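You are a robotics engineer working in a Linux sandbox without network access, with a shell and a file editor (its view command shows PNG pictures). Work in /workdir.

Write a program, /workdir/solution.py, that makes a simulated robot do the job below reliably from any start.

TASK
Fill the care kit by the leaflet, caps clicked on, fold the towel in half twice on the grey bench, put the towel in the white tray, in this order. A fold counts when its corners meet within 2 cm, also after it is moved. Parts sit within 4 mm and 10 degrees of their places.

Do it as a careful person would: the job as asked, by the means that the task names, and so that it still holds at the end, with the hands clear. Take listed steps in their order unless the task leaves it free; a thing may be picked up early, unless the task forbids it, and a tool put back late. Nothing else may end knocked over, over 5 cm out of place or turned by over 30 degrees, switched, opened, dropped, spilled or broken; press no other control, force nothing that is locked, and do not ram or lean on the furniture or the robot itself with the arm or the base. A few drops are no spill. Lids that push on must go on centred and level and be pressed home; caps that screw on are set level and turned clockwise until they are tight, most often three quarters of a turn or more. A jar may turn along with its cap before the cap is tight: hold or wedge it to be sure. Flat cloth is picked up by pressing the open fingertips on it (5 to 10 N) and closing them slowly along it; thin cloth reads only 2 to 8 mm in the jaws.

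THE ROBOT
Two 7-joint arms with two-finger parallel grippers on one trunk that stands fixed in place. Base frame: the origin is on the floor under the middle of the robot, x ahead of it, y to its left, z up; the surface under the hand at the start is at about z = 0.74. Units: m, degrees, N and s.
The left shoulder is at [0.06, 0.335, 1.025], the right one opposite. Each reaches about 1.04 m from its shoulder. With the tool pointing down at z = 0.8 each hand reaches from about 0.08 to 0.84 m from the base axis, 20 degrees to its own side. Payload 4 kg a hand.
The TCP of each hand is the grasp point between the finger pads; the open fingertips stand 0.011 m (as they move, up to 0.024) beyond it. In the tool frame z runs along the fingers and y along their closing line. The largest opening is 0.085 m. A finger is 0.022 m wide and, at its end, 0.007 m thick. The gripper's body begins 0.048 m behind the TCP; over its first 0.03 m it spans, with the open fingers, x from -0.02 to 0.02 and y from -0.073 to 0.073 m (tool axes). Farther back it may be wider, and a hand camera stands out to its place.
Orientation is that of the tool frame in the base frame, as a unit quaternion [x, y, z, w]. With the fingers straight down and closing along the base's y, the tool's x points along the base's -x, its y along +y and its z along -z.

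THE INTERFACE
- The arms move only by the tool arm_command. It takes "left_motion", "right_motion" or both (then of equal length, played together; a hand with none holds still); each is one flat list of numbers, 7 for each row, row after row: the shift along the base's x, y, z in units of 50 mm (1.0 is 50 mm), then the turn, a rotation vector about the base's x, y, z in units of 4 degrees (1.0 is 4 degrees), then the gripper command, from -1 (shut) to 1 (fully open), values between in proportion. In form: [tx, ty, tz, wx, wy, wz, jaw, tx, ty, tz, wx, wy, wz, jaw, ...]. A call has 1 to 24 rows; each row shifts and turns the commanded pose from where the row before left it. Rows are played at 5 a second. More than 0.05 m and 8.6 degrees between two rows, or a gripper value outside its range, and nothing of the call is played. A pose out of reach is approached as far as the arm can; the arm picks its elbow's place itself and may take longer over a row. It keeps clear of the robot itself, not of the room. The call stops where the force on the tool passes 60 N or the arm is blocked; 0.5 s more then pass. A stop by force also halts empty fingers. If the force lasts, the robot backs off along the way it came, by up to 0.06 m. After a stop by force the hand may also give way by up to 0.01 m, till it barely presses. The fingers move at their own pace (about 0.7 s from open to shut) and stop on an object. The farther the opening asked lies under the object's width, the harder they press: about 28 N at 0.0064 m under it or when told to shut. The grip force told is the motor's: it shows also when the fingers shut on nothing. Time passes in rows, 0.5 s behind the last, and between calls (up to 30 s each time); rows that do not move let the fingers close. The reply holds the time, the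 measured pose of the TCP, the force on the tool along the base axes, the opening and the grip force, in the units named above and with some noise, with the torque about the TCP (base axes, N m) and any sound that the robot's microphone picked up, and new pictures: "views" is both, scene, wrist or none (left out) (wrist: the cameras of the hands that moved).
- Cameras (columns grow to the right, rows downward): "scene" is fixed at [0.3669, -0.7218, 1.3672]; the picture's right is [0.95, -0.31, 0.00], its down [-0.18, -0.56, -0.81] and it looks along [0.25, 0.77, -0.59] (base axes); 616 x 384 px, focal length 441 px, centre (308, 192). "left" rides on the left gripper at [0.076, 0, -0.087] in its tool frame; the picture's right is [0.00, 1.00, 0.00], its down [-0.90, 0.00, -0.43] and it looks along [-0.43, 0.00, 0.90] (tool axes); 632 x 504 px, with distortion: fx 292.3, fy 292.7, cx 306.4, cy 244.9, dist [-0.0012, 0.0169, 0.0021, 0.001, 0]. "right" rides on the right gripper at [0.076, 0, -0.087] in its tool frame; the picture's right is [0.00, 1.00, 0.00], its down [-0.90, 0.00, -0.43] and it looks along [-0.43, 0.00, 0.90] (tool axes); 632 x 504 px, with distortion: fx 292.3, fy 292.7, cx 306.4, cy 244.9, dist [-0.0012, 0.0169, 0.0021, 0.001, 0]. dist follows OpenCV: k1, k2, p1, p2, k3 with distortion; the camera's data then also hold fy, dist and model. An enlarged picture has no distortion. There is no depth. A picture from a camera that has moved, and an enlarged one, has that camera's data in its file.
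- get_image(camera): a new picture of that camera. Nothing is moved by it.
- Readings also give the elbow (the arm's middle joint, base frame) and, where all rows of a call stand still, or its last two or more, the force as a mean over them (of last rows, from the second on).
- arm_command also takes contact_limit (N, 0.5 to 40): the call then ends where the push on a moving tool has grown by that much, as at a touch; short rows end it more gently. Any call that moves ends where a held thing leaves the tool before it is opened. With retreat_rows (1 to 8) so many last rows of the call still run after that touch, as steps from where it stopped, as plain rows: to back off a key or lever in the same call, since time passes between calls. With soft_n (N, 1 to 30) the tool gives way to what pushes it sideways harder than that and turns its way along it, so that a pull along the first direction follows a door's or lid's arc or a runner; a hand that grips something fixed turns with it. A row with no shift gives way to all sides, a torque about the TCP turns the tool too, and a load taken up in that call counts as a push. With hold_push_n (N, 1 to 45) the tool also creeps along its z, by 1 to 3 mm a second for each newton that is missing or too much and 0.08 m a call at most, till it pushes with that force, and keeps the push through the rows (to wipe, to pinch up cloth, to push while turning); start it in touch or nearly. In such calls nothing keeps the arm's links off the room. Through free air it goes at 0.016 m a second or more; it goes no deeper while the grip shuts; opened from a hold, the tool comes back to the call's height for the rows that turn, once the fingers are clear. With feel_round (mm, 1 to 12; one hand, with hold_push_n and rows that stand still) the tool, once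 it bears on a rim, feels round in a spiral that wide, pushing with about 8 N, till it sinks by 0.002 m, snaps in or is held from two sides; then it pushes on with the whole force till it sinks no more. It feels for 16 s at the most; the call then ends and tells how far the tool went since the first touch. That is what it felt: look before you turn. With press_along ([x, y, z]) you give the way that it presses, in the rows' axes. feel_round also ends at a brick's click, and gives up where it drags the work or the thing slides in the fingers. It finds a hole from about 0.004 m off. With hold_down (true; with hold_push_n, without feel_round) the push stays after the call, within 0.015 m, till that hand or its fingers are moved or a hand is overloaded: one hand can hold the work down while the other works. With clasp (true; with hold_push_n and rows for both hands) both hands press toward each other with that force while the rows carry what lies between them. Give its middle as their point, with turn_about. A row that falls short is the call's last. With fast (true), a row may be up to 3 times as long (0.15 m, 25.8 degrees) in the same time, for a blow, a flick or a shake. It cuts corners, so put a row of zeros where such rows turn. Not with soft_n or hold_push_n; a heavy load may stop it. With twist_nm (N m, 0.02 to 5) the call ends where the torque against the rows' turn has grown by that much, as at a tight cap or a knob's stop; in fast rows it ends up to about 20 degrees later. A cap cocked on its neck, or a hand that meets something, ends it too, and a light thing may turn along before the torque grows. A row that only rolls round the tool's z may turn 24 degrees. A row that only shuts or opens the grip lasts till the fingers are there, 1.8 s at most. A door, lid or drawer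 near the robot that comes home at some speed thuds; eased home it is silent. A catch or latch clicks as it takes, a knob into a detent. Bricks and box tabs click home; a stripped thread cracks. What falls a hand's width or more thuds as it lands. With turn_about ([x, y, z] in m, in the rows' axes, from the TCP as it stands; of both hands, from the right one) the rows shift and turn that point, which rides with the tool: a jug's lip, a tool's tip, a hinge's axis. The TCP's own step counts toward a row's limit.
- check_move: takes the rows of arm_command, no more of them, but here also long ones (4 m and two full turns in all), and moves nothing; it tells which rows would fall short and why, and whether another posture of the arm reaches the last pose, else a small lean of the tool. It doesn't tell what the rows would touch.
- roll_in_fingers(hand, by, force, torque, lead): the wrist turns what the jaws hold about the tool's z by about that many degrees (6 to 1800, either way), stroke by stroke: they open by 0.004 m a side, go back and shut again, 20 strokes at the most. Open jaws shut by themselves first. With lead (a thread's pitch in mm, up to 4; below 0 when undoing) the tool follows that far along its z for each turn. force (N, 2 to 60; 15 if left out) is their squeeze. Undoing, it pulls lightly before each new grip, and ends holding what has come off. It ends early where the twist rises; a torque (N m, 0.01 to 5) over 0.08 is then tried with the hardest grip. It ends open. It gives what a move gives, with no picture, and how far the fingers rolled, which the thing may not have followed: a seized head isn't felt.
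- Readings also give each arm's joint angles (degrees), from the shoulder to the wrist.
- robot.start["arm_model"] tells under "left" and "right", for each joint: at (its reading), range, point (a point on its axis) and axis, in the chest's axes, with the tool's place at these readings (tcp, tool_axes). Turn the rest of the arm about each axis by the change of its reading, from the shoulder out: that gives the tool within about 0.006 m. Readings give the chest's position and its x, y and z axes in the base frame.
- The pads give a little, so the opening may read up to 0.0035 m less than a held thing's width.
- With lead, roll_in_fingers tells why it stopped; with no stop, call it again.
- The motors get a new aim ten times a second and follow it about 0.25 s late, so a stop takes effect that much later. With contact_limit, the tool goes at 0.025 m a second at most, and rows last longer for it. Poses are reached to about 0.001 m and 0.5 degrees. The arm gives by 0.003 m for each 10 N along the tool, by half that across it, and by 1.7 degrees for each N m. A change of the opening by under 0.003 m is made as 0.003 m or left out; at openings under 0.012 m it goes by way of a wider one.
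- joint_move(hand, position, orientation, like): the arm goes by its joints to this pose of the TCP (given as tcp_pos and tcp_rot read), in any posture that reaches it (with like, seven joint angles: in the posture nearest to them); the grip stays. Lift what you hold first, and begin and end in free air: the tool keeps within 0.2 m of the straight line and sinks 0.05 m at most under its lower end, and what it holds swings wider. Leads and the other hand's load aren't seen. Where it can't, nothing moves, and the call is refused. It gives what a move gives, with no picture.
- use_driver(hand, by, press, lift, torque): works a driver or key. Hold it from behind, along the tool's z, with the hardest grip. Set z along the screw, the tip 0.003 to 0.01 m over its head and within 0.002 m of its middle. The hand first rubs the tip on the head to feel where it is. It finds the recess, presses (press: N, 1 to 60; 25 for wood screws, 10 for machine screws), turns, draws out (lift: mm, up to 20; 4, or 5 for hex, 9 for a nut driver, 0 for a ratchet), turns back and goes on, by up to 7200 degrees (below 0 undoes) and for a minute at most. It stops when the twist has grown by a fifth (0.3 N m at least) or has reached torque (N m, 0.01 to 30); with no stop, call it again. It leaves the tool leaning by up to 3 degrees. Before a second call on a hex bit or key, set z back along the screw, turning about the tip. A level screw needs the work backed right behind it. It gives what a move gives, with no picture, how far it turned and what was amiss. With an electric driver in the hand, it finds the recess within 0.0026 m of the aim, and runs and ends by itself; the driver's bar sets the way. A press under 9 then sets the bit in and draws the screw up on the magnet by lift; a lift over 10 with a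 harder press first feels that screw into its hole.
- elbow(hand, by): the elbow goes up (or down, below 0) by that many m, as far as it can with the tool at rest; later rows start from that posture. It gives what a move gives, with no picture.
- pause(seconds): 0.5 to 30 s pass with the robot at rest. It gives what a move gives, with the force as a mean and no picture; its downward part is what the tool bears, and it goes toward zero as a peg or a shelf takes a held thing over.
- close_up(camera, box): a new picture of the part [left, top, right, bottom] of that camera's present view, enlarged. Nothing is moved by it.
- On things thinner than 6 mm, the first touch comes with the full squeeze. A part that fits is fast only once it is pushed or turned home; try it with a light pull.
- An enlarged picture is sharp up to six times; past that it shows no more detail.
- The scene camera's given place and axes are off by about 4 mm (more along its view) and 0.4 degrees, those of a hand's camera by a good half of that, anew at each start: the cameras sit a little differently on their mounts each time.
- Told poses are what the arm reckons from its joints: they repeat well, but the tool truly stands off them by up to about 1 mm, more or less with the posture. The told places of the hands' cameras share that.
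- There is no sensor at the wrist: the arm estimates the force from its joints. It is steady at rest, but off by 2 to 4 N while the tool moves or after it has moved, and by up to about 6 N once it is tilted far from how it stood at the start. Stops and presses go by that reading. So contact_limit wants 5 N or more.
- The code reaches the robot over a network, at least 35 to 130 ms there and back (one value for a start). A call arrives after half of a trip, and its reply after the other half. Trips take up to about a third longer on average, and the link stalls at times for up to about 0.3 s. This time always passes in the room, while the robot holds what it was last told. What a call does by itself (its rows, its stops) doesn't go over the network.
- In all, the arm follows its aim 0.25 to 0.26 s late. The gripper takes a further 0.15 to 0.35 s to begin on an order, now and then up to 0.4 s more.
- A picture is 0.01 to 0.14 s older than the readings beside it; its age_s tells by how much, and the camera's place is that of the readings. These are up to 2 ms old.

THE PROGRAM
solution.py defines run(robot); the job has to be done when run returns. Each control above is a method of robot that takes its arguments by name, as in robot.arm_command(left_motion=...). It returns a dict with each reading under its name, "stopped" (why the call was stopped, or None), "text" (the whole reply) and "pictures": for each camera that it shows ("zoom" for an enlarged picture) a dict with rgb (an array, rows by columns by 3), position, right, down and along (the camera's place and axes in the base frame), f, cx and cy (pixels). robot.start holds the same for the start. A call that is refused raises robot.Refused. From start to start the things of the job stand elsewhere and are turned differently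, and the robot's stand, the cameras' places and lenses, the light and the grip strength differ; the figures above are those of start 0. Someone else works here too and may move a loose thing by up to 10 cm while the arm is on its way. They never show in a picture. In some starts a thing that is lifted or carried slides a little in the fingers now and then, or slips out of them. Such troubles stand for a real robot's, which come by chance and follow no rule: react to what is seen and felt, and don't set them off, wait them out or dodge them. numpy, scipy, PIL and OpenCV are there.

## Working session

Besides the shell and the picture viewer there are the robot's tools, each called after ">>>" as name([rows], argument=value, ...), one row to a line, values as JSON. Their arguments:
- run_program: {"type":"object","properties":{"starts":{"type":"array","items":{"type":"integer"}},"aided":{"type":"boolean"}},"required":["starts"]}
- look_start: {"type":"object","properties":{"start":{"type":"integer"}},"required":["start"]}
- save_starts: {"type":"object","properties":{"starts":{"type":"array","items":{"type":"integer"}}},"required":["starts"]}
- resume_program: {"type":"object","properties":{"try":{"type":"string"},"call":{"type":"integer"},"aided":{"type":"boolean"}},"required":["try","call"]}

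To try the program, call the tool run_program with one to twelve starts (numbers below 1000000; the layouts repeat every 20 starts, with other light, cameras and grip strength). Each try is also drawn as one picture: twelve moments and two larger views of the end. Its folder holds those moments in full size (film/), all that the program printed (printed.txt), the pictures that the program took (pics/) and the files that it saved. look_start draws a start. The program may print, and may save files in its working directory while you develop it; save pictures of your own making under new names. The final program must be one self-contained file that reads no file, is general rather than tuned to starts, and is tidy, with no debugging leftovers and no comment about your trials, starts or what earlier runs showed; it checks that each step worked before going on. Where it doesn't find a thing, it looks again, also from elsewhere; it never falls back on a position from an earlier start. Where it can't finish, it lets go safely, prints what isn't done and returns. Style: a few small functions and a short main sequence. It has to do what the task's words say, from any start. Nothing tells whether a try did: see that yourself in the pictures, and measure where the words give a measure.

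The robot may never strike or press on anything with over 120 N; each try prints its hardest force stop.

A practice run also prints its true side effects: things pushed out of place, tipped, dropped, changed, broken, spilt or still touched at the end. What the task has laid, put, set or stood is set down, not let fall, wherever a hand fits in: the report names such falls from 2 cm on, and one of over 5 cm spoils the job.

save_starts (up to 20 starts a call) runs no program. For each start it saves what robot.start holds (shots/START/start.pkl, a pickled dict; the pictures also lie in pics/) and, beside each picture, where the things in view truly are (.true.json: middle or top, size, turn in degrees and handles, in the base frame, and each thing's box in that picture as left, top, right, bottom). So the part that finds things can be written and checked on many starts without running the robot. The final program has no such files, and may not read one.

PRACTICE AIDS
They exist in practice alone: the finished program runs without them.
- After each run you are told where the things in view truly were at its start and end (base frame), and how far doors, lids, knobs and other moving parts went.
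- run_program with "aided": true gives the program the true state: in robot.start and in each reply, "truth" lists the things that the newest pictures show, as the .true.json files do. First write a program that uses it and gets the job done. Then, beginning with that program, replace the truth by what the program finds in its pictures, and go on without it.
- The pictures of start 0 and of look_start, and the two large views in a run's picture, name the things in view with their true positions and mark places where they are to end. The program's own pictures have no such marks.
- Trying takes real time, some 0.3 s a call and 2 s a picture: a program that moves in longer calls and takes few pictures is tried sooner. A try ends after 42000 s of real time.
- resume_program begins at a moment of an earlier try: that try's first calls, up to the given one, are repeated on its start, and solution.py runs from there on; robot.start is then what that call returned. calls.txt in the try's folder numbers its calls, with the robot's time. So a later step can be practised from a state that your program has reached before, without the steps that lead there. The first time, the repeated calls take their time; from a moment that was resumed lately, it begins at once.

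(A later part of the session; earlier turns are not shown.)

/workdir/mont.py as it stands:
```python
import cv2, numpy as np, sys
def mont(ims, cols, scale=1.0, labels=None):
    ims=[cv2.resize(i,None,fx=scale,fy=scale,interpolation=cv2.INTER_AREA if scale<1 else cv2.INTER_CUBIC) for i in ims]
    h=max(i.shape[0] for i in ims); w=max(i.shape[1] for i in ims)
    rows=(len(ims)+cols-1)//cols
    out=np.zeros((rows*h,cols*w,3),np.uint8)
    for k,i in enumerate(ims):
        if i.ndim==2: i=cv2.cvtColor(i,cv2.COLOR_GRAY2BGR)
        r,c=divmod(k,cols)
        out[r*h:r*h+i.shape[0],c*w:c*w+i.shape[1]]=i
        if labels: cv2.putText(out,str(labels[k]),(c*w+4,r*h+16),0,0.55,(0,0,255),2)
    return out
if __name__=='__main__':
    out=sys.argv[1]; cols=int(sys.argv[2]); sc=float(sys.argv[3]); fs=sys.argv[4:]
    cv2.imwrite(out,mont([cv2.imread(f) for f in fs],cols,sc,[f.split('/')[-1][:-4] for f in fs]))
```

```bash
cd /workdir && ls && wc -l src/*.py solution.py && cat src/a_base.py
```

```text
__pycache__
build.sh
cal011.pkl
dev.py
exp_kit1.py
exp_kit2.py
exp_towel1.py
fake.py
jl.py
kd.py
kin.py
lib0.py
m1.py
m2.py
m3.py
m4.py
mont.py
old_c_towel1.py
pics
runs
shots
sol.py
solution.py
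src
start0
t1.py
t2.py
t3.py
t4.py
t5.py
t6.py
tl.py
truth.py
v1.py
v2.py
viz
vz.py
  242 src/a_base.py
  543 src/b_kit.py
  270 src/c_towel.py
   33 solution.py
 1088 total
"""Fill the care kit, fold the towel twice and lay it in the tray."""
import cv2
import numpy as np
from scipy import ndimage
from scipy.optimize import least_squares
from scipy.spatial.transform import Rotation

HANDS = ("left", "right")
SIDE = {"left": 1.0, "right": -1.0}
SHOULDER = {"left": np.array([0.06, 0.335, 1.025]), "right": np.array([0.06, -0.335, 1.025])}
WRIST_TO_TCP = 0.31
ARM_FOLDED, ARM_REACH = 0.262, 0.715
OPEN = 0.085
CAMERA_IN_TOOL = np.array([0.076, 0.0, -0.087])
CAMERA_PITCH = 25.5
UP = np.array([0.0, 0.0, 1.0])
FINGERS_DOWN = Rotation.from_quat([0.0, 1.0, 0.0, 0.0])


class Failed(Exception):
    """A step of the job cannot be finished."""


# ---------------------------------------------------------------- geometry

def unit(v):
    return np.asarray(v, float) / max(np.linalg.norm(v), 1e-9)


def heading(degrees):
    return np.array([np.cos(np.radians(degrees)), np.sin(np.radians(degrees))])


def bearing(v):
    return float(np.degrees(np.arctan2(v[1], v[0])))


def wrap(degrees):
    return (degrees + 180.0) % 360.0 - 180.0


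def across(v):
    return np.array([-v[1], v[0]])


def at_height(xy, z):
    xy = np.asarray(xy, float)[..., :2]
    return np.concatenate([xy, np.broadcast_to(z, xy.shape[:-1])[..., None]], axis=-1)


# ---------------------------------------------------------------- motion
# A pose is [x, y, z, yaw, lean x, lean y, opening]. The yaw is not wrapped, so that it also
# says which way round the wrist turns; at 180 the camera is on the far side of the hand.
# The lean is the horizontal direction, in degrees, that the fingers point to.

def pose(position, yaw, lean=(0.0, 0.0), opening=OPEN):
    return np.array([*position, yaw, *lean, opening], float)


def changed(p, shift=(0.0, 0.0, 0.0), z=None, opening=None):
    p = p.copy()
    p[:3] += shift
    p[2] = p[2] if z is None else z
    p[6] = p[6] if opening is None else opening
    return p


def rotation(p):
    lean = Rotation.from_rotvec([p[5], -p[4], 0.0], degrees=True)
    return lean * Rotation.from_euler("z", p[3], degrees=True) * FINGERS_DOWN


def finger_length(opening):
    """How far the fingertips stand beyond the TCP; the linkage pushes them out as it shuts."""
    return np.sqrt(0.0575 ** 2 - (opening / 2 - 0.0055) ** 2) - 0.033


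def easy_yaw(hand, xy):
    """The yaw at which the last joint is in the middle of its range."""
    return 180.0 + bearing(np.asarray(xy)[:2] - SHOULDER[hand][:2])


def stretch(hand, p, shifts=0.0):
    """Distance from the shoulder to the wrist, also with the pose shifted."""
    return np.linalg.norm(p[:3] + shifts - WRIST_TO_TCP * rotation(p).apply(UP) - SHOULDER[hand], axis=-1)


def within_reach(hand, p, outward=None):
    """The pose, with the fingers leant away from the shoulder or toward it as far as the arm needs."""
    p = p.copy()
    outward = unit(p[:2] - SHOULDER[hand][:2]) if outward is None else outward
    for _ in range(45):
        p[4:6] += outward * (int(stretch(hand, p) > ARM_REACH) - int(stretch(hand, p) < ARM_FOLDED))
    return p


class Arms:
    """Keeps the commanded pose of both hands and turns poses into rows."""

    def __init__(self, robot):
        self.robot = robot
        self.reply = robot.start
        self.pose = {}
        for hand in HANDS:
            yaw = easy_yaw(hand, self.position(hand)) - SIDE[hand] * self.reply[hand + "_joint angles"][6]
            self.pose[hand] = pose(self.position(hand), yaw, opening=min(self.width(hand), OPEN))
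            self.sync(hand)

    def position(self, hand):
        return np.array(self.reply[hand + "_tcp_pos"])

    def force(self, hand):
        return np.array(self.reply[hand + "_force"])

    def width(self, hand):
        return self.reply[hand + "_gripper_width"]

    def sync(self, hand):
        """Take the measured pose as the commanded one."""
        old = self.pose[hand]
        turn = Rotation.from_quat(self.reply[hand + "_tcp_rot"])
        along = turn.apply(UP)
        lean = unit(along[:2]) * np.degrees(np.arccos(min(-along[2], 1.0)))
        rest = rotation(pose(UP, 0.0, lean)).inv() * turn
        yaw = -bearing(rest.apply([1.0, 0.0, 0.0]))
        self.pose[hand] = pose(self.position(hand), old[3] + wrap(yaw - old[3]), lean, old[6])

    def play(self, paths, **options):
        """Play one pose a row for each hand in paths. Returns why it stopped early, if it did."""
        count = len(next(iter(paths.values())))
        for first in range(0, count, 24):
            motions = {}
            for hand, path in paths.items():
                rows, last = [], self.pose[hand]
                for p in path[first:first + 24]:
                    turn = (rotation(p) * rotation(last).inv()).as_rotvec(degrees=True)
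                    rows += [*(p[:3] - last[:3]) / 0.05, *turn / 4, np.clip(2 * p[6] / OPEN - 1, -1, 1)]
                    last = p
                motions[hand + "_motion"] = [float(v) for v in rows]
            self.reply = self.robot.arm_command(**motions, **options)
            for hand, path in paths.items():
                self.pose[hand] = path[min(first + 24, count) - 1].copy()
            why = self.reply["stopped"] or ("fell short" if any(self.astray(hand) for hand in paths) else None)
            if why:
                for hand in paths:
                    self.sync(hand)
                return why
        return None

    def astray(self, hand):
        """Whether the hand is off its commanded pose without pressing on something."""
        turn = Rotation.from_quat(self.reply[hand + "_tcp_rot"]) * rotation(self.pose[hand]).inv()
        off = np.linalg.norm(self.position(hand) - self.pose[hand][:3]) > 0.008 or turn.magnitude() > np.radians(6)
        return off and np.linalg.norm(self.force(hand)) < 9

    def move(self, *goals, step=0.04, rest=0, **options):
        """Go straight through the goals, each a dict of poses by hand, then stand for rest rows."""
        paths = {hand: [self.pose[hand]] for hand in goals[0]}
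        for goal in goals:
            spans = [np.abs(goal[hand] - path[-1]) for hand, path in paths.items()]
            count = max(max(np.linalg.norm(s[:3]) / step, (s[3] + np.linalg.norm(s[4:6])) / 8.4) for s in spans)
            for hand, path in paths.items():
                path += list(np.linspace(path[-1], goal[hand], max(int(np.ceil(count - 1e-6)), 1) + 1)[1:])
        return self.play({hand: path[1:] + path[-1:] * rest for hand, path in paths.items()}, **options)

    def go(self, hand, *poses, **options):
        return self.move(*[{hand: p} for p in poses], **options)

    def picture(self, hand, box=None):
        if box is None:
            return self.robot.get_image(camera=hand)["pictures"][hand]
        return self.robot.close_up(camera=hand, box=[int(v) for v in box])["pictures"]["zoom"]


# ---------------------------------------------------------------- pictures

def project(picture, points):
    """Pixels of points in the base frame."""
    d = np.asarray(points, float) - picture["position"]
    depth = np.maximum(d @ picture["along"], 1e-3)
    x, y = d @ picture["right"] / depth, d @ picture["down"] / depth
    if "dist" in picture:
        k1, k2, p1, p2, k3 = picture["dist"]
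        r2 = np.minimum(x * x + y * y, 4.0)
        gain = 1 + r2 * (k1 + r2 * (k2 + r2 * k3))
        x, y = (x * gain + 2 * p1 * x * y + p2 * (r2 + 2 * x * x),
                y * gain + p1 * (r2 + 2 * y * y) + 2 * p2 * x * y)
    return np.stack([picture["cx"] + picture["f"] * x, picture["cy"] + picture.get("fy", picture["f"]) * y], axis=-1)


def sample(image, pixels, outside=0.0):
    """Values of an image at pixels (rows by columns by 2) that count from the picture's corner."""
    pixels = (pixels - 0.5).astype(np.float32)
    return cv2.remap(image, pixels[..., 0], pixels[..., 1], cv2.INTER_LINEAR,
                     borderMode=cv2.BORDER_CONSTANT, borderValue=[outside] * 4)


class Plan:
    """A square grid on a level plane; the first index runs along x, the second along y."""

    def __init__(self, centre, half, cell, z):
        self.cell, self.z = cell, z
        self.size = 2 * int(round(half / cell)) + 1
        self.origin = np.asarray(centre, float)[:2] - cell * (self.size // 2)
        self.points = at_height(self.place(np.moveaxis(np.indices((self.size, self.size)), 0, -1)), z)

    def place(self, index):
        return self.origin + self.cell * np.asarray(index)

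    def index(self, xy):
        return (np.asarray(xy)[..., :2] - self.origin) / self.cell

    def draw(self, picture, image, outside=0.0):
        return sample(image, project(picture, self.points), outside)


def bench_colour(picture):
    """The colour of the commonest plain, nearly grey surface in a picture."""
    rgb = cv2.GaussianBlur(picture["rgb"].astype(np.float32), (0, 0), 2)[::4, ::4].reshape(-1, 3) + 4
    tint = np.log(rgb[:, [0, 2]] / rgb[:, [1]])
    grey = (np.abs(tint).max(axis=1) < 0.28) & (rgb[:, 1] > 0.5 * np.percentile(rgb[:, 1], 90))
    if grey.sum() < 50:
        return np.full(3, 160.0)
    votes, *edges = np.histogram2d(*tint[grey].T, bins=56, range=[[-0.28, 0.28]] * 2)
    peak = np.unravel_index(ndimage.gaussian_filter(votes, 1.0).argmax(), votes.shape)
    mode = np.array([edge[k] + 0.005 for edge, k in zip(edges, peak)])
    return np.median(rgb[grey & (np.abs(tint - mode).max(axis=1) < 0.04)], axis=0)


def balanced(picture, white=None, blur=0.8):
    """The picture's colours relative to the bench's."""
    rgb = cv2.GaussianBlur(picture["rgb"].astype(np.float32), (0, 0), blur) + 4
    return (rgb / (bench_colour(picture) if white is None else white)).astype(np.float32)


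def view_pose(hand, target, distance, yaw, lean=0.0, off_axis=0.0, opening=OPEN):
    """A pose whose camera has the target off_axis degrees above the middle of its picture.
    The fingers lean toward the camera's side by lean degrees."""
    p = pose(UP, yaw, -lean * heading(yaw), opening)
    angle = np.radians(CAMERA_PITCH - off_axis)
    p[:3] = target - rotation(p).apply(CAMERA_IN_TOOL + distance * np.array([-np.sin(angle), 0.0, np.cos(angle)]))
    return p
```

```bash
cd /workdir && cat src/c_towel.py && cat solution.py && cat dev.py
```

```text
# ---------------------------------------------------------------- the towel

TOWEL_SIDE = 0.30
BITE = 0.036
INSET = 0.017
PLY = 0.0012


def towel_mask(picture):
    """The orange patches of a picture with their paler sheen, but without the wooden floor."""
    rgb = balanced(picture)
    warm = np.log(rgb[..., 0] / rgb[..., 2])
    core = cv2.erode((warm > 0.85).astype(np.uint8), np.ones((3, 3))) > 0
    mask = core.copy()
    for level in (0.7, 0.55, 0.42, 0.3):
        labels, count = ndimage.label(warm > level)
        sizes = np.bincount(labels.ravel())
        share = np.bincount(labels[mask], minlength=count + 1) / np.maximum(sizes, 1)
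        share[0] = 0.0
        mask |= share[labels] > (0.2 if level > 0.6 else 0.65)
    return mask.astype(np.float32)


def outline(plan, mask):
    """The outline of the largest patch, counter-clockwise, one point a millimetre, and its area."""
    contours, _ = cv2.findContours((mask > 0.5).astype(np.uint8), cv2.RETR_EXTERNAL, cv2.CHAIN_APPROX_NONE)
    if not contours:
        return None, 0.0
    points = plan.place(max(contours, key=cv2.contourArea)[:, 0, ::-1])
    area = 0.5 * np.sum(points[:, 0] * np.roll(points[:, 1], -1) - points[:, 1] * np.roll(points[:, 0], -1))
    points = ndimage.gaussian_filter1d(points[::1 if area > 0 else -1], 1.5, axis=0, mode="wrap")
    points = np.vstack([points, points[:1]])
    run = np.r_[0, np.cumsum(np.linalg.norm(np.diff(points, axis=0), axis=1))]
    even = np.arange(0, max(run[-1], 0.002), 0.001)
    return np.stack([np.interp(even, run, points[:, k]) for k in (0, 1)], axis=1), abs(area)


def line_through(points):
    """A point and the direction of the best line, and the points' scatter about it."""
    middle = points.mean(axis=0)
    direction = np.linalg.svd(points - middle, full_matrices=False)[2][0]
    direction *= np.sign(direction @ (points[-1] - points[0])) or 1.0
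    return middle, direction, np.std((points - middle) @ across(direction))


def crossing(p, u, q, v):
    return p + u * ((q - p) @ across(v)) / (u @ across(v))


class Tip:
    """A convex bend of the outline, with how much it looks like a corner of the towel."""

    def __init__(self, points, index):
        self.index = index
        before = line_through(points.take(range(index - 45, index - 5), axis=0, mode="wrap"))
        after = line_through(points.take(range(index + 6, index + 46), axis=0, mode="wrap"))
        self.angle = 180.0 - wrap(bearing(after[1]) - bearing(before[1]))
        self.inward = unit(across(before[1]) + across(after[1]))
        self.place = points[index]
        self.quality = 0.0
        if 50 < self.angle < 135:
            apex = crossing(*before[:2], *after[:2])
            gap = np.linalg.norm(apex - points[index])
            self.quality = np.exp(-0.5 * (((self.angle - 90) / 14) ** 2 + (max(gap - 0.003, 0) / 0.004) ** 2
                                          + (max(before[2], after[2]) / 0.0015) ** 2))
            if gap < 0.006:
                self.place = apex


def tips(points):
    ahead, behind = np.roll(points, -16, axis=0) - points, points - np.roll(points, 16, axis=0)
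    turn = np.degrees(np.arctan2(behind[:, 0] * ahead[:, 1] - behind[:, 1] * ahead[:, 0], (ahead * behind).sum(axis=1)))
    peaks = (turn == ndimage.maximum_filter1d(turn, 31, mode="wrap")) & (turn > 28)
    return [Tip(points, int(i)) for i in np.flatnonzero(peaks)]


def pair_worth(points, a, b):
    """How likely it is that the outline from tip a on to tip b is one whole edge of the towel."""
    run = (b.index - a.index) % len(points) / 1000
    span = np.linalg.norm(b.place - a.place)
    if not 0.10 < span < TOWEL_SIDE + 0.025:
        return 0.0
    straight = np.exp(-max(run / span - 1.04, 0) * 3) * np.exp(-max(run - TOWEL_SIDE - 0.03, 0) / 0.05)
    return (0.3 + a.quality + b.quality + a.quality * b.quality) * (0.1 + straight) * span / TOWEL_SIDE


def flat_corners(points, area):
    """The four corners if the outline is that of the open towel, else None."""
    best = sorted(sorted(tips(points), key=lambda t: -t.quality)[:4], key=lambda t: t.index)
    if len(best) < 4 or min(t.quality for t in best) < 0.15 or area < 0.93 * TOWEL_SIDE ** 2:
        return None
    corners = np.array([t.place for t in best])
    sides = np.linalg.norm(corners - np.roll(corners, 1, axis=0), axis=1)
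    diagonals = np.linalg.norm(corners[:2] - corners[2:], axis=1) / np.sqrt(2)
    return corners if np.abs(np.r_[sides, diagonals] - TOWEL_SIDE).max() < 0.014 else None


def touch_pose(xy, up, yaw, lean, opening):
    """The pose with the lowest edge of the fingertips up above the bench at xy."""
    p = pose(at_height(xy, BENCH_Z + up), yaw, lean, opening)
    return changed(p, 0.008 * np.sin(np.radians(np.linalg.norm(lean))) * UP - finger_length(opening) * rotation(p).apply(UP))


class Hold:
    """One or both hands on a line of the towel. The line's angle is the bearing from the right hand to the left."""

    def __init__(self, hands, centre, angle, span, end_centre, end_angle):
        self.hands, self.span = hands, span
        self.turn, self.room = {}, 0.155
        for hand in hands:
            ends = [(a, easy_yaw(hand, self.point(hand, c, a))) for c, a in ((centre, angle), (end_centre, end_angle))]
            twist = {turn: max(abs(a + turn - easy) for a, easy in ends) for turn in range(-360, 541, 180)}
            outward = [turn for turn in twist if (turn % 360 == 180) == (hand == "left") and twist[turn] < 140]
            self.turn[hand] = min(outward or twist, key=twist.get)
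            self.room = self.room if outward else 0.22

    def point(self, hand, centre, angle):
        return centre + SIDE[hand] * self.span / 2 * heading(angle)

    def poses(self, centre, angle, up, opening=0.0, tilt=(0.0, 0.0)):
        """The hands lean apart as they need room, and as the arms' reach needs; open fingertips stay level."""
        apart = np.clip((self.room - self.span) * 160, 0, 18) * (len(self.hands) - 1)
        poses = {}
        for hand in self.hands:
            xy, yaw, axis = self.point(hand, centre, angle), angle + self.turn[hand], heading(angle)
            away = unit(xy - SHOULDER[hand][:2])
            p = touch_pose(xy, up, yaw, tilt - SIDE[hand] * apart * axis, opening)
            p = within_reach(hand, p, axis * np.sign(axis @ away) if opening else away)
            poses[hand] = touch_pose(xy, up, yaw, p[4:6], opening)
        return poses


class Towel:
    def __init__(self, arms, spot):
        self.arms, self.spot = arms, np.asarray(spot, float)

    def note(self, tag):
        pass

    def look(self, centre):
        """Outline and area of the towel, seen from above with the left hand's camera."""
        arms = self.arms
        yaw = min((180, 270), key=lambda y: abs(y - arms.pose["left"][3]))
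        goal = within_reach("left", view_pose("left", at_height(centre, BENCH_Z), 0.45, yaw, 9, 16.5))
        aside = pose([min(max(centre[0], 0.4), 0.5), min(centre[1] - 0.38, -0.25), BENCH_Z + 0.28], 225)
        arms.move({"left": goal, "right": aside}, step=0.05, rest=1, views="wrist")
        picture = arms.reply["pictures"]["left"]
        plan = Plan(centre, 0.35, 0.001, BENCH_Z + 0.002)
        return outline(plan, plan.draw(picture, towel_mask(picture)))

    def pinch(self, hold, edge, angle, inward, layers):
        """Press one finger on the cloth and the other on the bench beyond its edge, and close toward the first."""
        arms, bite = self.arms, self.bite
        tilt = inward * np.degrees(layers * PLY * self.tilt / (bite + 0.007))
        centre = edge + inward * (bite / 2 - self.gap)
        poses = hold.poses(centre, angle, layers * PLY / 2 - 0.001 - 0.0003 * self.press, bite, tilt)
        spread = {h: 0.03 * SIDE[h] * at_height(heading(angle), 0.0) * (len(poses) - 1) for h in poses}
        arms.move({h: within_reach(h, changed(p, 0.18 * UP + spread[h])) for h, p in poses.items()},
                  {h: changed(p, 0.07 * UP) for h, p in poses.items()}, step=0.05, rest=2)
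        free = {h: arms.force(h)[2] for h in poses}
        arms.move({h: changed(p, 0.012 * UP) for h, p in poses.items()}, poses, step=0.02, rest=2)
        self.note("down")
        paths = {}
        for h, p in poses.items():
            p[2] += np.clip((arms.force(h)[2] - free[h] - self.press) * 0.0003, -0.003, 0.006)
            openings = bite * np.clip(1 - np.arange(-1, 9) / 7, 0, 1)
            paths[h] = [changed(p, at_height(inward * self.shift * (bite - last) / 2 + 0.0002 * (k % 2), finger_length(last) - finger_length(bite)), opening=now)
                        for k, (last, now) in enumerate(zip(openings, openings[1:]))]
        arms.play(paths)
        self.note("shut")

    def glide(self, *goals, speed=0.025):
        """Move through the goals with a gentle start and stop, so that the towel does not swing."""
        hands = list(goals[0])
        nodes = np.array([[self.arms.pose[h] for h in hands]] + [[goal[h] for h in hands] for goal in goals])
        spans = np.abs(np.diff(nodes, axis=0))
        cost = np.maximum(np.linalg.norm(spans[..., :3], axis=-1) / speed,
                          (spans[..., 3] + np.linalg.norm(spans[..., 4:6], axis=-1)) / 8).max(axis=1)
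        run = np.r_[0, np.cumsum(cost + 1e-6)]
        pace = np.convolve(np.ones(int(np.ceil(run[-1]))), np.ones(4) / 4)
        reached = np.cumsum(pace) / pace.sum() * run[-1]
        return self.arms.play({h: [np.array([np.interp(r, run, column) for column in nodes[:, k].T]) for r in reached]
                               for k, h in enumerate(hands)})

    def let_go(self, hands):
        arms = self.arms
        self.note("laid")
        arms.move({h: changed(arms.pose[h], opening=self.bite + 0.006) for h in hands}, rest=1)
        self.note("open")
        arms.move({h: changed(arms.pose[h], 0.03 * UP) for h in hands},
                  {h: within_reach(h, changed(arms.pose[h], 0.1 * UP)) for h in hands}, step=0.025)

    def lay(self, hold, end, angle, onward, length, layers, drag=0.04):
        """Lay the hanging towel out behind the hands while they go onward and down to end, then let go."""
        low = 2 * layers * PLY + 0.003
        self.glide(hold.poses(end - onward * (length + drag), angle, length + 0.03),
                   hold.poses(end - onward * 0.03, angle, 0.03 + low), hold.poses(end, angle, low), speed=0.02)
        self.let_go(hold.hands)

    def lift(self, a, b, centre, angle, layers):
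        """Pinch an edge at both ends, with the towel on the left of the way from a to b, hang it up over
        centre and pull it taut. Returns the hold and the side that the pinched edge faces."""
        arms = self.arms
        start = angle + (bearing(b - a) - angle + 110) % 180 - 110
        hold = Hold(HANDS, (a + b) / 2, start, np.linalg.norm(b - a), centre, angle)
        self.pinch(hold, (a + b) / 2, start, across(unit(b - a)), layers)
        onward = -across(heading(angle)) * np.sign(heading(start) @ (b - a))
        hold.span -= 0.006
        return hold, onward

    def hang(self, hold, centre, angle):
        arms = self.arms
        self.glide({h: changed(p, 0.05 * UP) for h, p in arms.pose.items()}, hold.poses(centre, angle, 0.31), speed=0.04)
        self.note("lifted")
        if min(arms.width(h) for h in HANDS) > 0.001:
            hold.span += 0.1
            arms.move(hold.poses(centre, angle, 0.31), step=0.005, contact_limit=5)
            ends = [p[:3] + finger_length(0.0) * rotation(p).apply(UP) for p in arms.pose.values()]
            hold.span = np.linalg.norm(ends[0] - ends[1]) - 0.005
            print("span", round(hold.span, 3))

    def lay_out(self, a, b):
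        """Lift the towel by two points of its outline, pull it taut between them and lay it out."""
        hold, onward = self.lift(a, b, self.spot, 90, 1)
        end = self.spot + onward * 0.133
        self.hang(hold, end - onward * 0.305, 90)
        self.lay(hold, end, 90, onward, 0.265, 1)

    def spread(self, centre):
        for count in range(4):
            points, area = self.look(centre)
            self.note(f"look area {area:.4f}")
            found = tips(points)
            print([(t.place.round(3).tolist(), round(t.angle), round(float(t.quality), 2)) for t in found if t.quality > 0.01])
            a, b = max(((a, b) for a in found for b in found if a is not b),
                       key=lambda ab: pair_worth(points, *ab) * (0.6 + 0.4 * abs(unit(ab[0].place - ab[1].place)[1])))
            if count == 3 or (area > 0.078 and min(a.quality, b.quality) > 0.3):
                return a.place, b.place
            along = unit(b.place - a.place)
            self.lay_out(*[t.place + 1.414 * INSET * t.inward - INSET * across(along) for t in (a, b)])
            centre = self.spot

    def seen_corner(self, hand, near, inward):
        """The corner of the towel on the bench near a point, as that hand's camera sees it."""
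        picture = self.arms.picture(hand)
        plan = Plan(near, 0.16, 0.001, BENCH_Z + 0.004)
        points, _ = outline(plan, plan.draw(picture, towel_mask(picture)))
        found = [t for t in tips(points) if t.inward @ inward > 0.7 and np.linalg.norm(t.place - near) < 0.06]
        print("   corner", hand, [(t.place.round(3).tolist(), round(t.angle), round(float(t.quality), 2)) for t in found])
        return min((t.place for t in found), key=lambda place: place @ inward, default=near)

    def fold(self, a, b, centre, angle, layers):
        """Lift the towel by the corners a and b, lay its lower half round centre and fold the upper half onto it."""
        along = unit(b - a)
        width = np.linalg.norm(b - a)
        hold, onward = self.lift(a + INSET * along, b - INSET * along, centre, angle, layers)
        edge = centre + onward * 0.072
        length = TOWEL_SIDE - self.bite + self.gap
        self.hang(hold, edge + onward * 0.03, angle)
        self.glide(hold.poses(edge + onward * 0.03, angle, length + 0.02), hold.poses(edge - onward * 0.15, angle, length - 0.13), speed=0.02)
        self.note("half")
        ends = {h: edge + SIDE[h] * width / 2 * heading(angle) for h in HANDS}
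        for back, up in ((0.06, 0.06), (0.02, 4 * layers * PLY + 0.004)):
            ends = {h: self.seen_corner(h, ends[h], unit(-onward - SIDE[h] * heading(angle))) for h in HANDS}
            turn = wrap(bearing(ends["left"] - ends["right"]) - angle)
            self.glide(hold.poses((ends["left"] + ends["right"]) / 2 - onward * back, angle + turn, up), speed=0.02)
            self.note("back")
        self.let_go(HANDS)
import sys; sys.path.insert(0,'/workdir')
import sol, dev
from sol import *
dev.install(sol)
def quad(tw,centre,tag):
    pts,area=tw.look(centre); tw.note(tag+f' area {area:.4f}')
    best=sorted(sorted(tips(pts),key=lambda t:-t.quality)[:4],key=lambda t:t.index)
    dev.log([(t.place.round(3).tolist(), round(t.angle), round(float(t.quality), 2)) for t in best])
    box=cv2.boxPoints(cv2.minAreaRect((pts*1000).astype(np.float32))).astype(float)/1000
    c=np.array([pts[np.argmax(pts@unit(b-box.mean(axis=0))+pts@np.sign(b-box.mean(axis=0))*2)] for b in box])
    return c[np.argsort([(bearing(p-c.mean(axis=0))+180)%360 for p in c])]   # near-right, far-right, far-left, near-left
def run(robot):
  try:
    arms=Arms(robot); s=dev.start_no(); dev.watch(robot,arms)
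    bx,by=dev.BENCH[s%20]
    tw=Towel(arms,[bx-0.396+0.19,by+0.6425-0.19])
    tw.bite,tw.gap,tw.press,tw.tilt,tw.shift={1:(.044,.003,10,1,1),4:(.044,.003,10,1,0),8:(.036,.002,10,1,1),15:(.052,.004,10,1,1),18:(.044,.003,16,1.5,1),2:(.036,.002,8,0,0)}[s%20]
    a,b=tw.spread(dev.truth(robot.start,'towel')['centre'][:2])
    mid=np.array([np.clip(0.48,tw.spot[0]-0.03,tw.spot[0]+0.06),tw.spot[1]])
    tw.fold(a,b,mid,90,1)
    c=quad(tw,mid,'fold1')
    mid2=mid-[0,0.06]
    tw.fold(c[0],c[1],mid2,0,2)
    c=quad(tw,mid2,'fold2')
    e=(c[2]+c[3])/2; inward=across(unit(c[3]-c[2])); ang=wrap(bearing(c[2]-c[3]))
    arms.go('left',pose([0.42,0.45,1.05],180),step=0.05)
    hold=Hold(['right'],e,ang,0.,e,ang)
    tw.pinch(hold,e,ang,inward,4)
    tw.glide(hold.poses(e+inward*0.1,ang,0.16),speed=0.02); tw.note('carried')
    robot.get_image(camera='right'); robot.get_image(camera='scene')
    tw.lay(hold,e,0,np.array([0,1.]),0.115,4,0.02)
    quad(tw,mid2,'end')
  except robot.Refused as e: dev.log('REFUSED',e)
import time, json, glob, os, sys, numpy as np, cv2
T0=time.time()
LOG=open('log.txt','a') if 'runs/' in os.getcwd() else sys.stdout
def log(*a):
    print(*a,file=LOG,flush=True)
def truth(r,name,key='centre'):
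    for x in r.get('truth') or []:
        if x['name']==name and key in x: return x
def note(self,tag):
    r=self.arms.reply; t=truth(r,'towel')
    log(f"{tag:10s} t{r['t']:.1f} real{time.time()-T0:.0f} stop={str(r['stopped'])[:40]}",*[f"|{h[0]} {np.round(r[h+'_tcp_pos'],3).tolist()} F{r[h+'_force']} w{r[h+'_gripper_width']*1000:.1f}" for h in('left','right')])
    if t: log('     ',(np.array(t['own_corners'])*1000-[0,0,740]).round().astype(int).tolist(),t['lies_open'],t['top_z'])
def loadpic(f):
    d=json.load(open(f[:-4]+'.json')); d={k:(np.array(v) if isinstance(v,list) else v) for k,v in d.items()}
    d['rgb']=cv2.imread(f)[:,:,::-1].copy(); return d
def start_no():
    return int(os.getcwd().split('start')[-1])
BENCH={0:(.748,-.236),1:(.648,-.286),2:(.698,-.336),3:(.748,-.386),4:(.698,-.286),5:(.598,-.336),6:(.748,-.186),7:(.798,-.386),8:(.598,-.336),9:(.748,-.236),10:(.598,-.386),11:(.598,-.386),12:(.598,-.336),13:(.698,-.336),14:(.698,-.286),15:(.648,-.336),16:(.748,-.336),17:(.748,-.236),18:(.648,-.186),19:(.648,-.286)}
def install(sol):
    sol.print=log
    if hasattr(sol,'Towel'): sol.Towel.note=note
    if hasattr(sol,'Kit'): sol.Kit.note=kitnote
    play=sol.Arms.play
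    def p(self,paths,**o):
        why=play(self,paths,**o)
        if why and 'as was asked' not in why:
            log('!!',why,{h:np.round(v[-1],3).tolist() for h,v in paths.items()}); (lambda *a: None)('!!',[l for l in self.reply['text'].split('\n') if not any(k in l for k in('chest','torque','elbow:','grip','tcp_rot'))])
        return why
    sol.Arms.play=p
def watch(robot,arms):
    """log every call with a sound, and things that moved while not held (aided only)"""
    TR={t['name']:t for t in robot.start.get('truth') or [] if 'centre' in t}; HELD={}
    cmd=robot.arm_command; JL=open('joints.jsonl','a')
    def arm_command(**k):
        r=cmd(**k)
        JL.write(json.dumps({'t':r['t'],'stop':r['stopped'],'opt':{a:b for a,b in k.items() if 'motion' not in a},'rows':max(len(v) for a,v in k.items() if 'motion' in a)//7,**{h:{'p':r[h+'_tcp_pos'],'q':r[h+'_tcp_rot'],'j':r[h+'_joint angles'],'e':r[h+'_elbow'],'f':r[h+'_force'],'w':r[h+'_gripper_width']} for h in('left','right') if h+'_motion' in k},'text':r['text'].split('\n')[:2]})+'\n'); JL.flush()
        snd=[l for l in r['text'].split('\n') if 'heard' in l]
        if snd: log('   ',snd,r['t'])
        for t in r.get('truth') or []:
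            if 'centre' not in t or t['name']=='towel': continue
            old=TR.get(t['name']); TR[t['name']]=t; n=t['name']
            rel=np.subtract(t['centre'],r['right_tcp_pos'])
            if np.linalg.norm(rel[:2])<0.012 and r['right_grip_force']>8: TR[n]=None
            elif old and np.linalg.norm(np.subtract(old['centre'],t['centre']))>0.003: log('  MOVED',n,old['centre'],t['centre'],old['yaw'],t['yaw'],t['tilt'],'t',r['t'],'tcp',r['right_tcp_pos'])
        return r
    robot.arm_command=arm_command

def kitnote(self,part,shift):
    import kd,sol
    r=self.arms.reply; a=truth(r,kd.NAMES[part.name])
    if not a: return
    if part.onto: b=np.array(truth(r,kd.NAMES[part.onto])['centre'][:2])
    else: return log('  true tilt',a['tilt'])
    R=sol.rotation(self.arms.pose['right']).inv()
    log('  aimerr',(R.apply(sol.at_height(shift[:2]-(b-a['centre'][:2]),0.))*1000).round(1)[:2].tolist(),a['tilt'])
```

```bash
cd /workdir && cat fake.py && python3 fake.py 1 2>&1 | tail -20; cat tl.py v1.py
```

```text
"""Kinematic stand-in for smoke tests: python3 fake.py START"""
import sys,os,pickle,json,runpy,numpy as np,copy
from scipy.spatial.transform import Rotation as R
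class Fake:
    class Refused(Exception): pass
    def __init__(s,n):
        s.start=pickle.load(open(f'/workdir/shots/{n}/start.pkl','rb'))
        s.start['truth']=[t for c in('scene','left','right') for t in json.load(open(f'/workdir/shots/{n}/pics/000_{c}.true.json'))['things']]
        s.r={k:v for k,v in s.start.items() if k!='arm_model'}; s.r['stopped']=None; s.n=0
    def arm_command(s,**k):
        r=dict(s.r); s.n+=1
        for h in('left','right'):
            if h+'_motion' not in k: continue
            rows=np.array(k[h+'_motion']).reshape(-1,7); assert 1<=len(rows)<=24
            lim=3 if k.get('fast') else 1
            p=np.array(r[h+'_tcp_pos']); q=R.from_quat(r[h+'_tcp_rot'])
            for w in rows:
                assert np.linalg.norm(w[:3])<=lim*1.0001 and np.linalg.norm(w[3:6])*4<=lim*8.6 and abs(w[6])<=1,w
                p=p+w[:3]*.05; q=R.from_rotvec(w[3:6]*4,degrees=True)*q
            r[h+'_tcp_pos']=p.round(4).tolist(); r[h+'_tcp_rot']=q.as_quat().tolist(); r[h+'_gripper_width']=max((w[6]+1)/2*.085,.003)
        r['t']+=len(rows)*.2+.5; s.r=r; return r
    def pause(s,seconds): return s.r
    def elbow(s,**k): return s.r
    def get_image(s,camera): return {'pictures':{camera:s.start['pictures'][camera]},'truth':s.start['truth'],'text':''}
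    def close_up(s,camera,box): return {'pictures':{'zoom':s.start['pictures'][camera]},'truth':s.start['truth'],'text':''}
if __name__=='__main__':
    n=int(sys.argv[1]); os.makedirs(f'/tmp/fake_start{n}',exist_ok=True); os.chdir(f'/tmp/fake_start{n}')
    f=Fake(n); runpy.run_path('/workdir/solution.py')['run'](f); print('calls',f.n,'t',f.r['t'])
  File "/workdir/solution.py", line 23, in run
    tw.fold(c[0],c[1],mid2,0,2)
    ~~~~~~~^^^^^^^^^^^^^^^^^^^^
  File "/workdir/sol.py", line 1051, in fold
    ends = {h: self.seen_corner(h, ends[h], unit(-onward - SIDE[h] * heading(angle))) for h in HANDS}
               ~~~~~~~~~~~~~~~~^^^^^^^^^^^^^^^^^^^^^^^^^^^^^^^^^^^^^^^^^^^^^^^^^^^^^^
  File "/workdir/sol.py", line 1035, in seen_corner
    found = [t for t in tips(points) if t.inward @ inward > 0.7 and np.linalg.norm(t.place - near) < 0.06]
                        ~~~~^^^^^^^^
  File "/workdir/sol.py", line 858, in tips
    ahead, behind = np.roll(points, -16, axis=0) - points, points - np.roll(points, 16, axis=0)
                    ~~~~~~~^^^^^^^^^^^^^^^^^^^^^
    axis = normalize_axis_tuple(axis, a.ndim, allow_duplicate=True)
    axis = tuple(normalize_axis_index(ax, ndim, argname) for ax in axis)
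    axis = tuple(normalize_axis_index(ax, ndim, argname) for ax in axis)
                 ~~~~~~~~~~~~~~~~~~~~^^^^^^^^^^^^^^^^^^^
numpy.exceptions.AxisError: axis 0 is out of bounds for array of dimension 0
import sys,re
# compact towel log: python3 tl.py RUN [regex of tags]
run=sys.argv[1]; pat=re.compile(sys.argv[2] if len(sys.argv)>2 else '.')
L=open(f'runs/{run}/log.txt').read().split('\n')
for i,l in enumerate(L):
    if l.startswith('      [[') or l.startswith("!! ['t"): continue
    if not pat.search(l.split(' t')[0] if ' real' in l else l): continue
    if ' real' in l:
        tag=l.split(' t')[0].strip(); t=re.search(r' t([\d.]+) ',l).group(1)
        hs=re.findall(r'\|(\w) (\[[^]]*\]) F\[[^,]*,[^,]*, ([^]]*)\] w([\d.]+)',l)
        o=' '.join(f"{h}({','.join(str(round(float(v)*1000-(740 if k==2 else 0))) for k,v in enumerate(p[1:-1].split(',')))}) F{float(f):.0f} w{w}" for h,p,f,w in hs) if not re.search('look|area|iron|open',tag) else ''
        c=L[i+1].strip().replace(', ',',') if L[i+1].startswith('      [[') else ''
        print(tag,t,o,c)
    else: print(l[:170].replace(', ',','))
from sol import *
from dev import *
from mont import mont
run=sys.argv[1]; n=int(sys.argv[2]); skip=int(sys.argv[3]); ims=[];lab=[]
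for s in map(int,sys.argv[4:]):
    fs=sorted(glob.glob(f'runs/{run}_start{s}/pics/*_left.png')); bx,by=BENCH[s%20]; row=[]
    for f in fs[1:]:
        p=loadpic(f)
        if p['position'][2]<1.1 or (row and np.linalg.norm(p['position']-last)<1e-3 and int(f.split('/')[-1][:3])-k<2): continue
        last=p['position']; k=int(f.split('/')[-1][:3])
        plan=Plan([bx-0.2,by+0.45],0.2,0.001,0.742); row.append((plan.draw(p,p['rgb'][:,:,::-1].copy()),f'{s}:{k}'))
    row=row[skip:][:n] if skip>=0 else row[-n:]
    row+=[(np.zeros((401,401,3),np.uint8),'')]*(n-len(row)); ims+=[r[0] for r in row]; lab+=[r[1] for r in row]
cv2.imwrite('viz/a.png',mont(ims,n,min(1,1500/401/n),lab))
```

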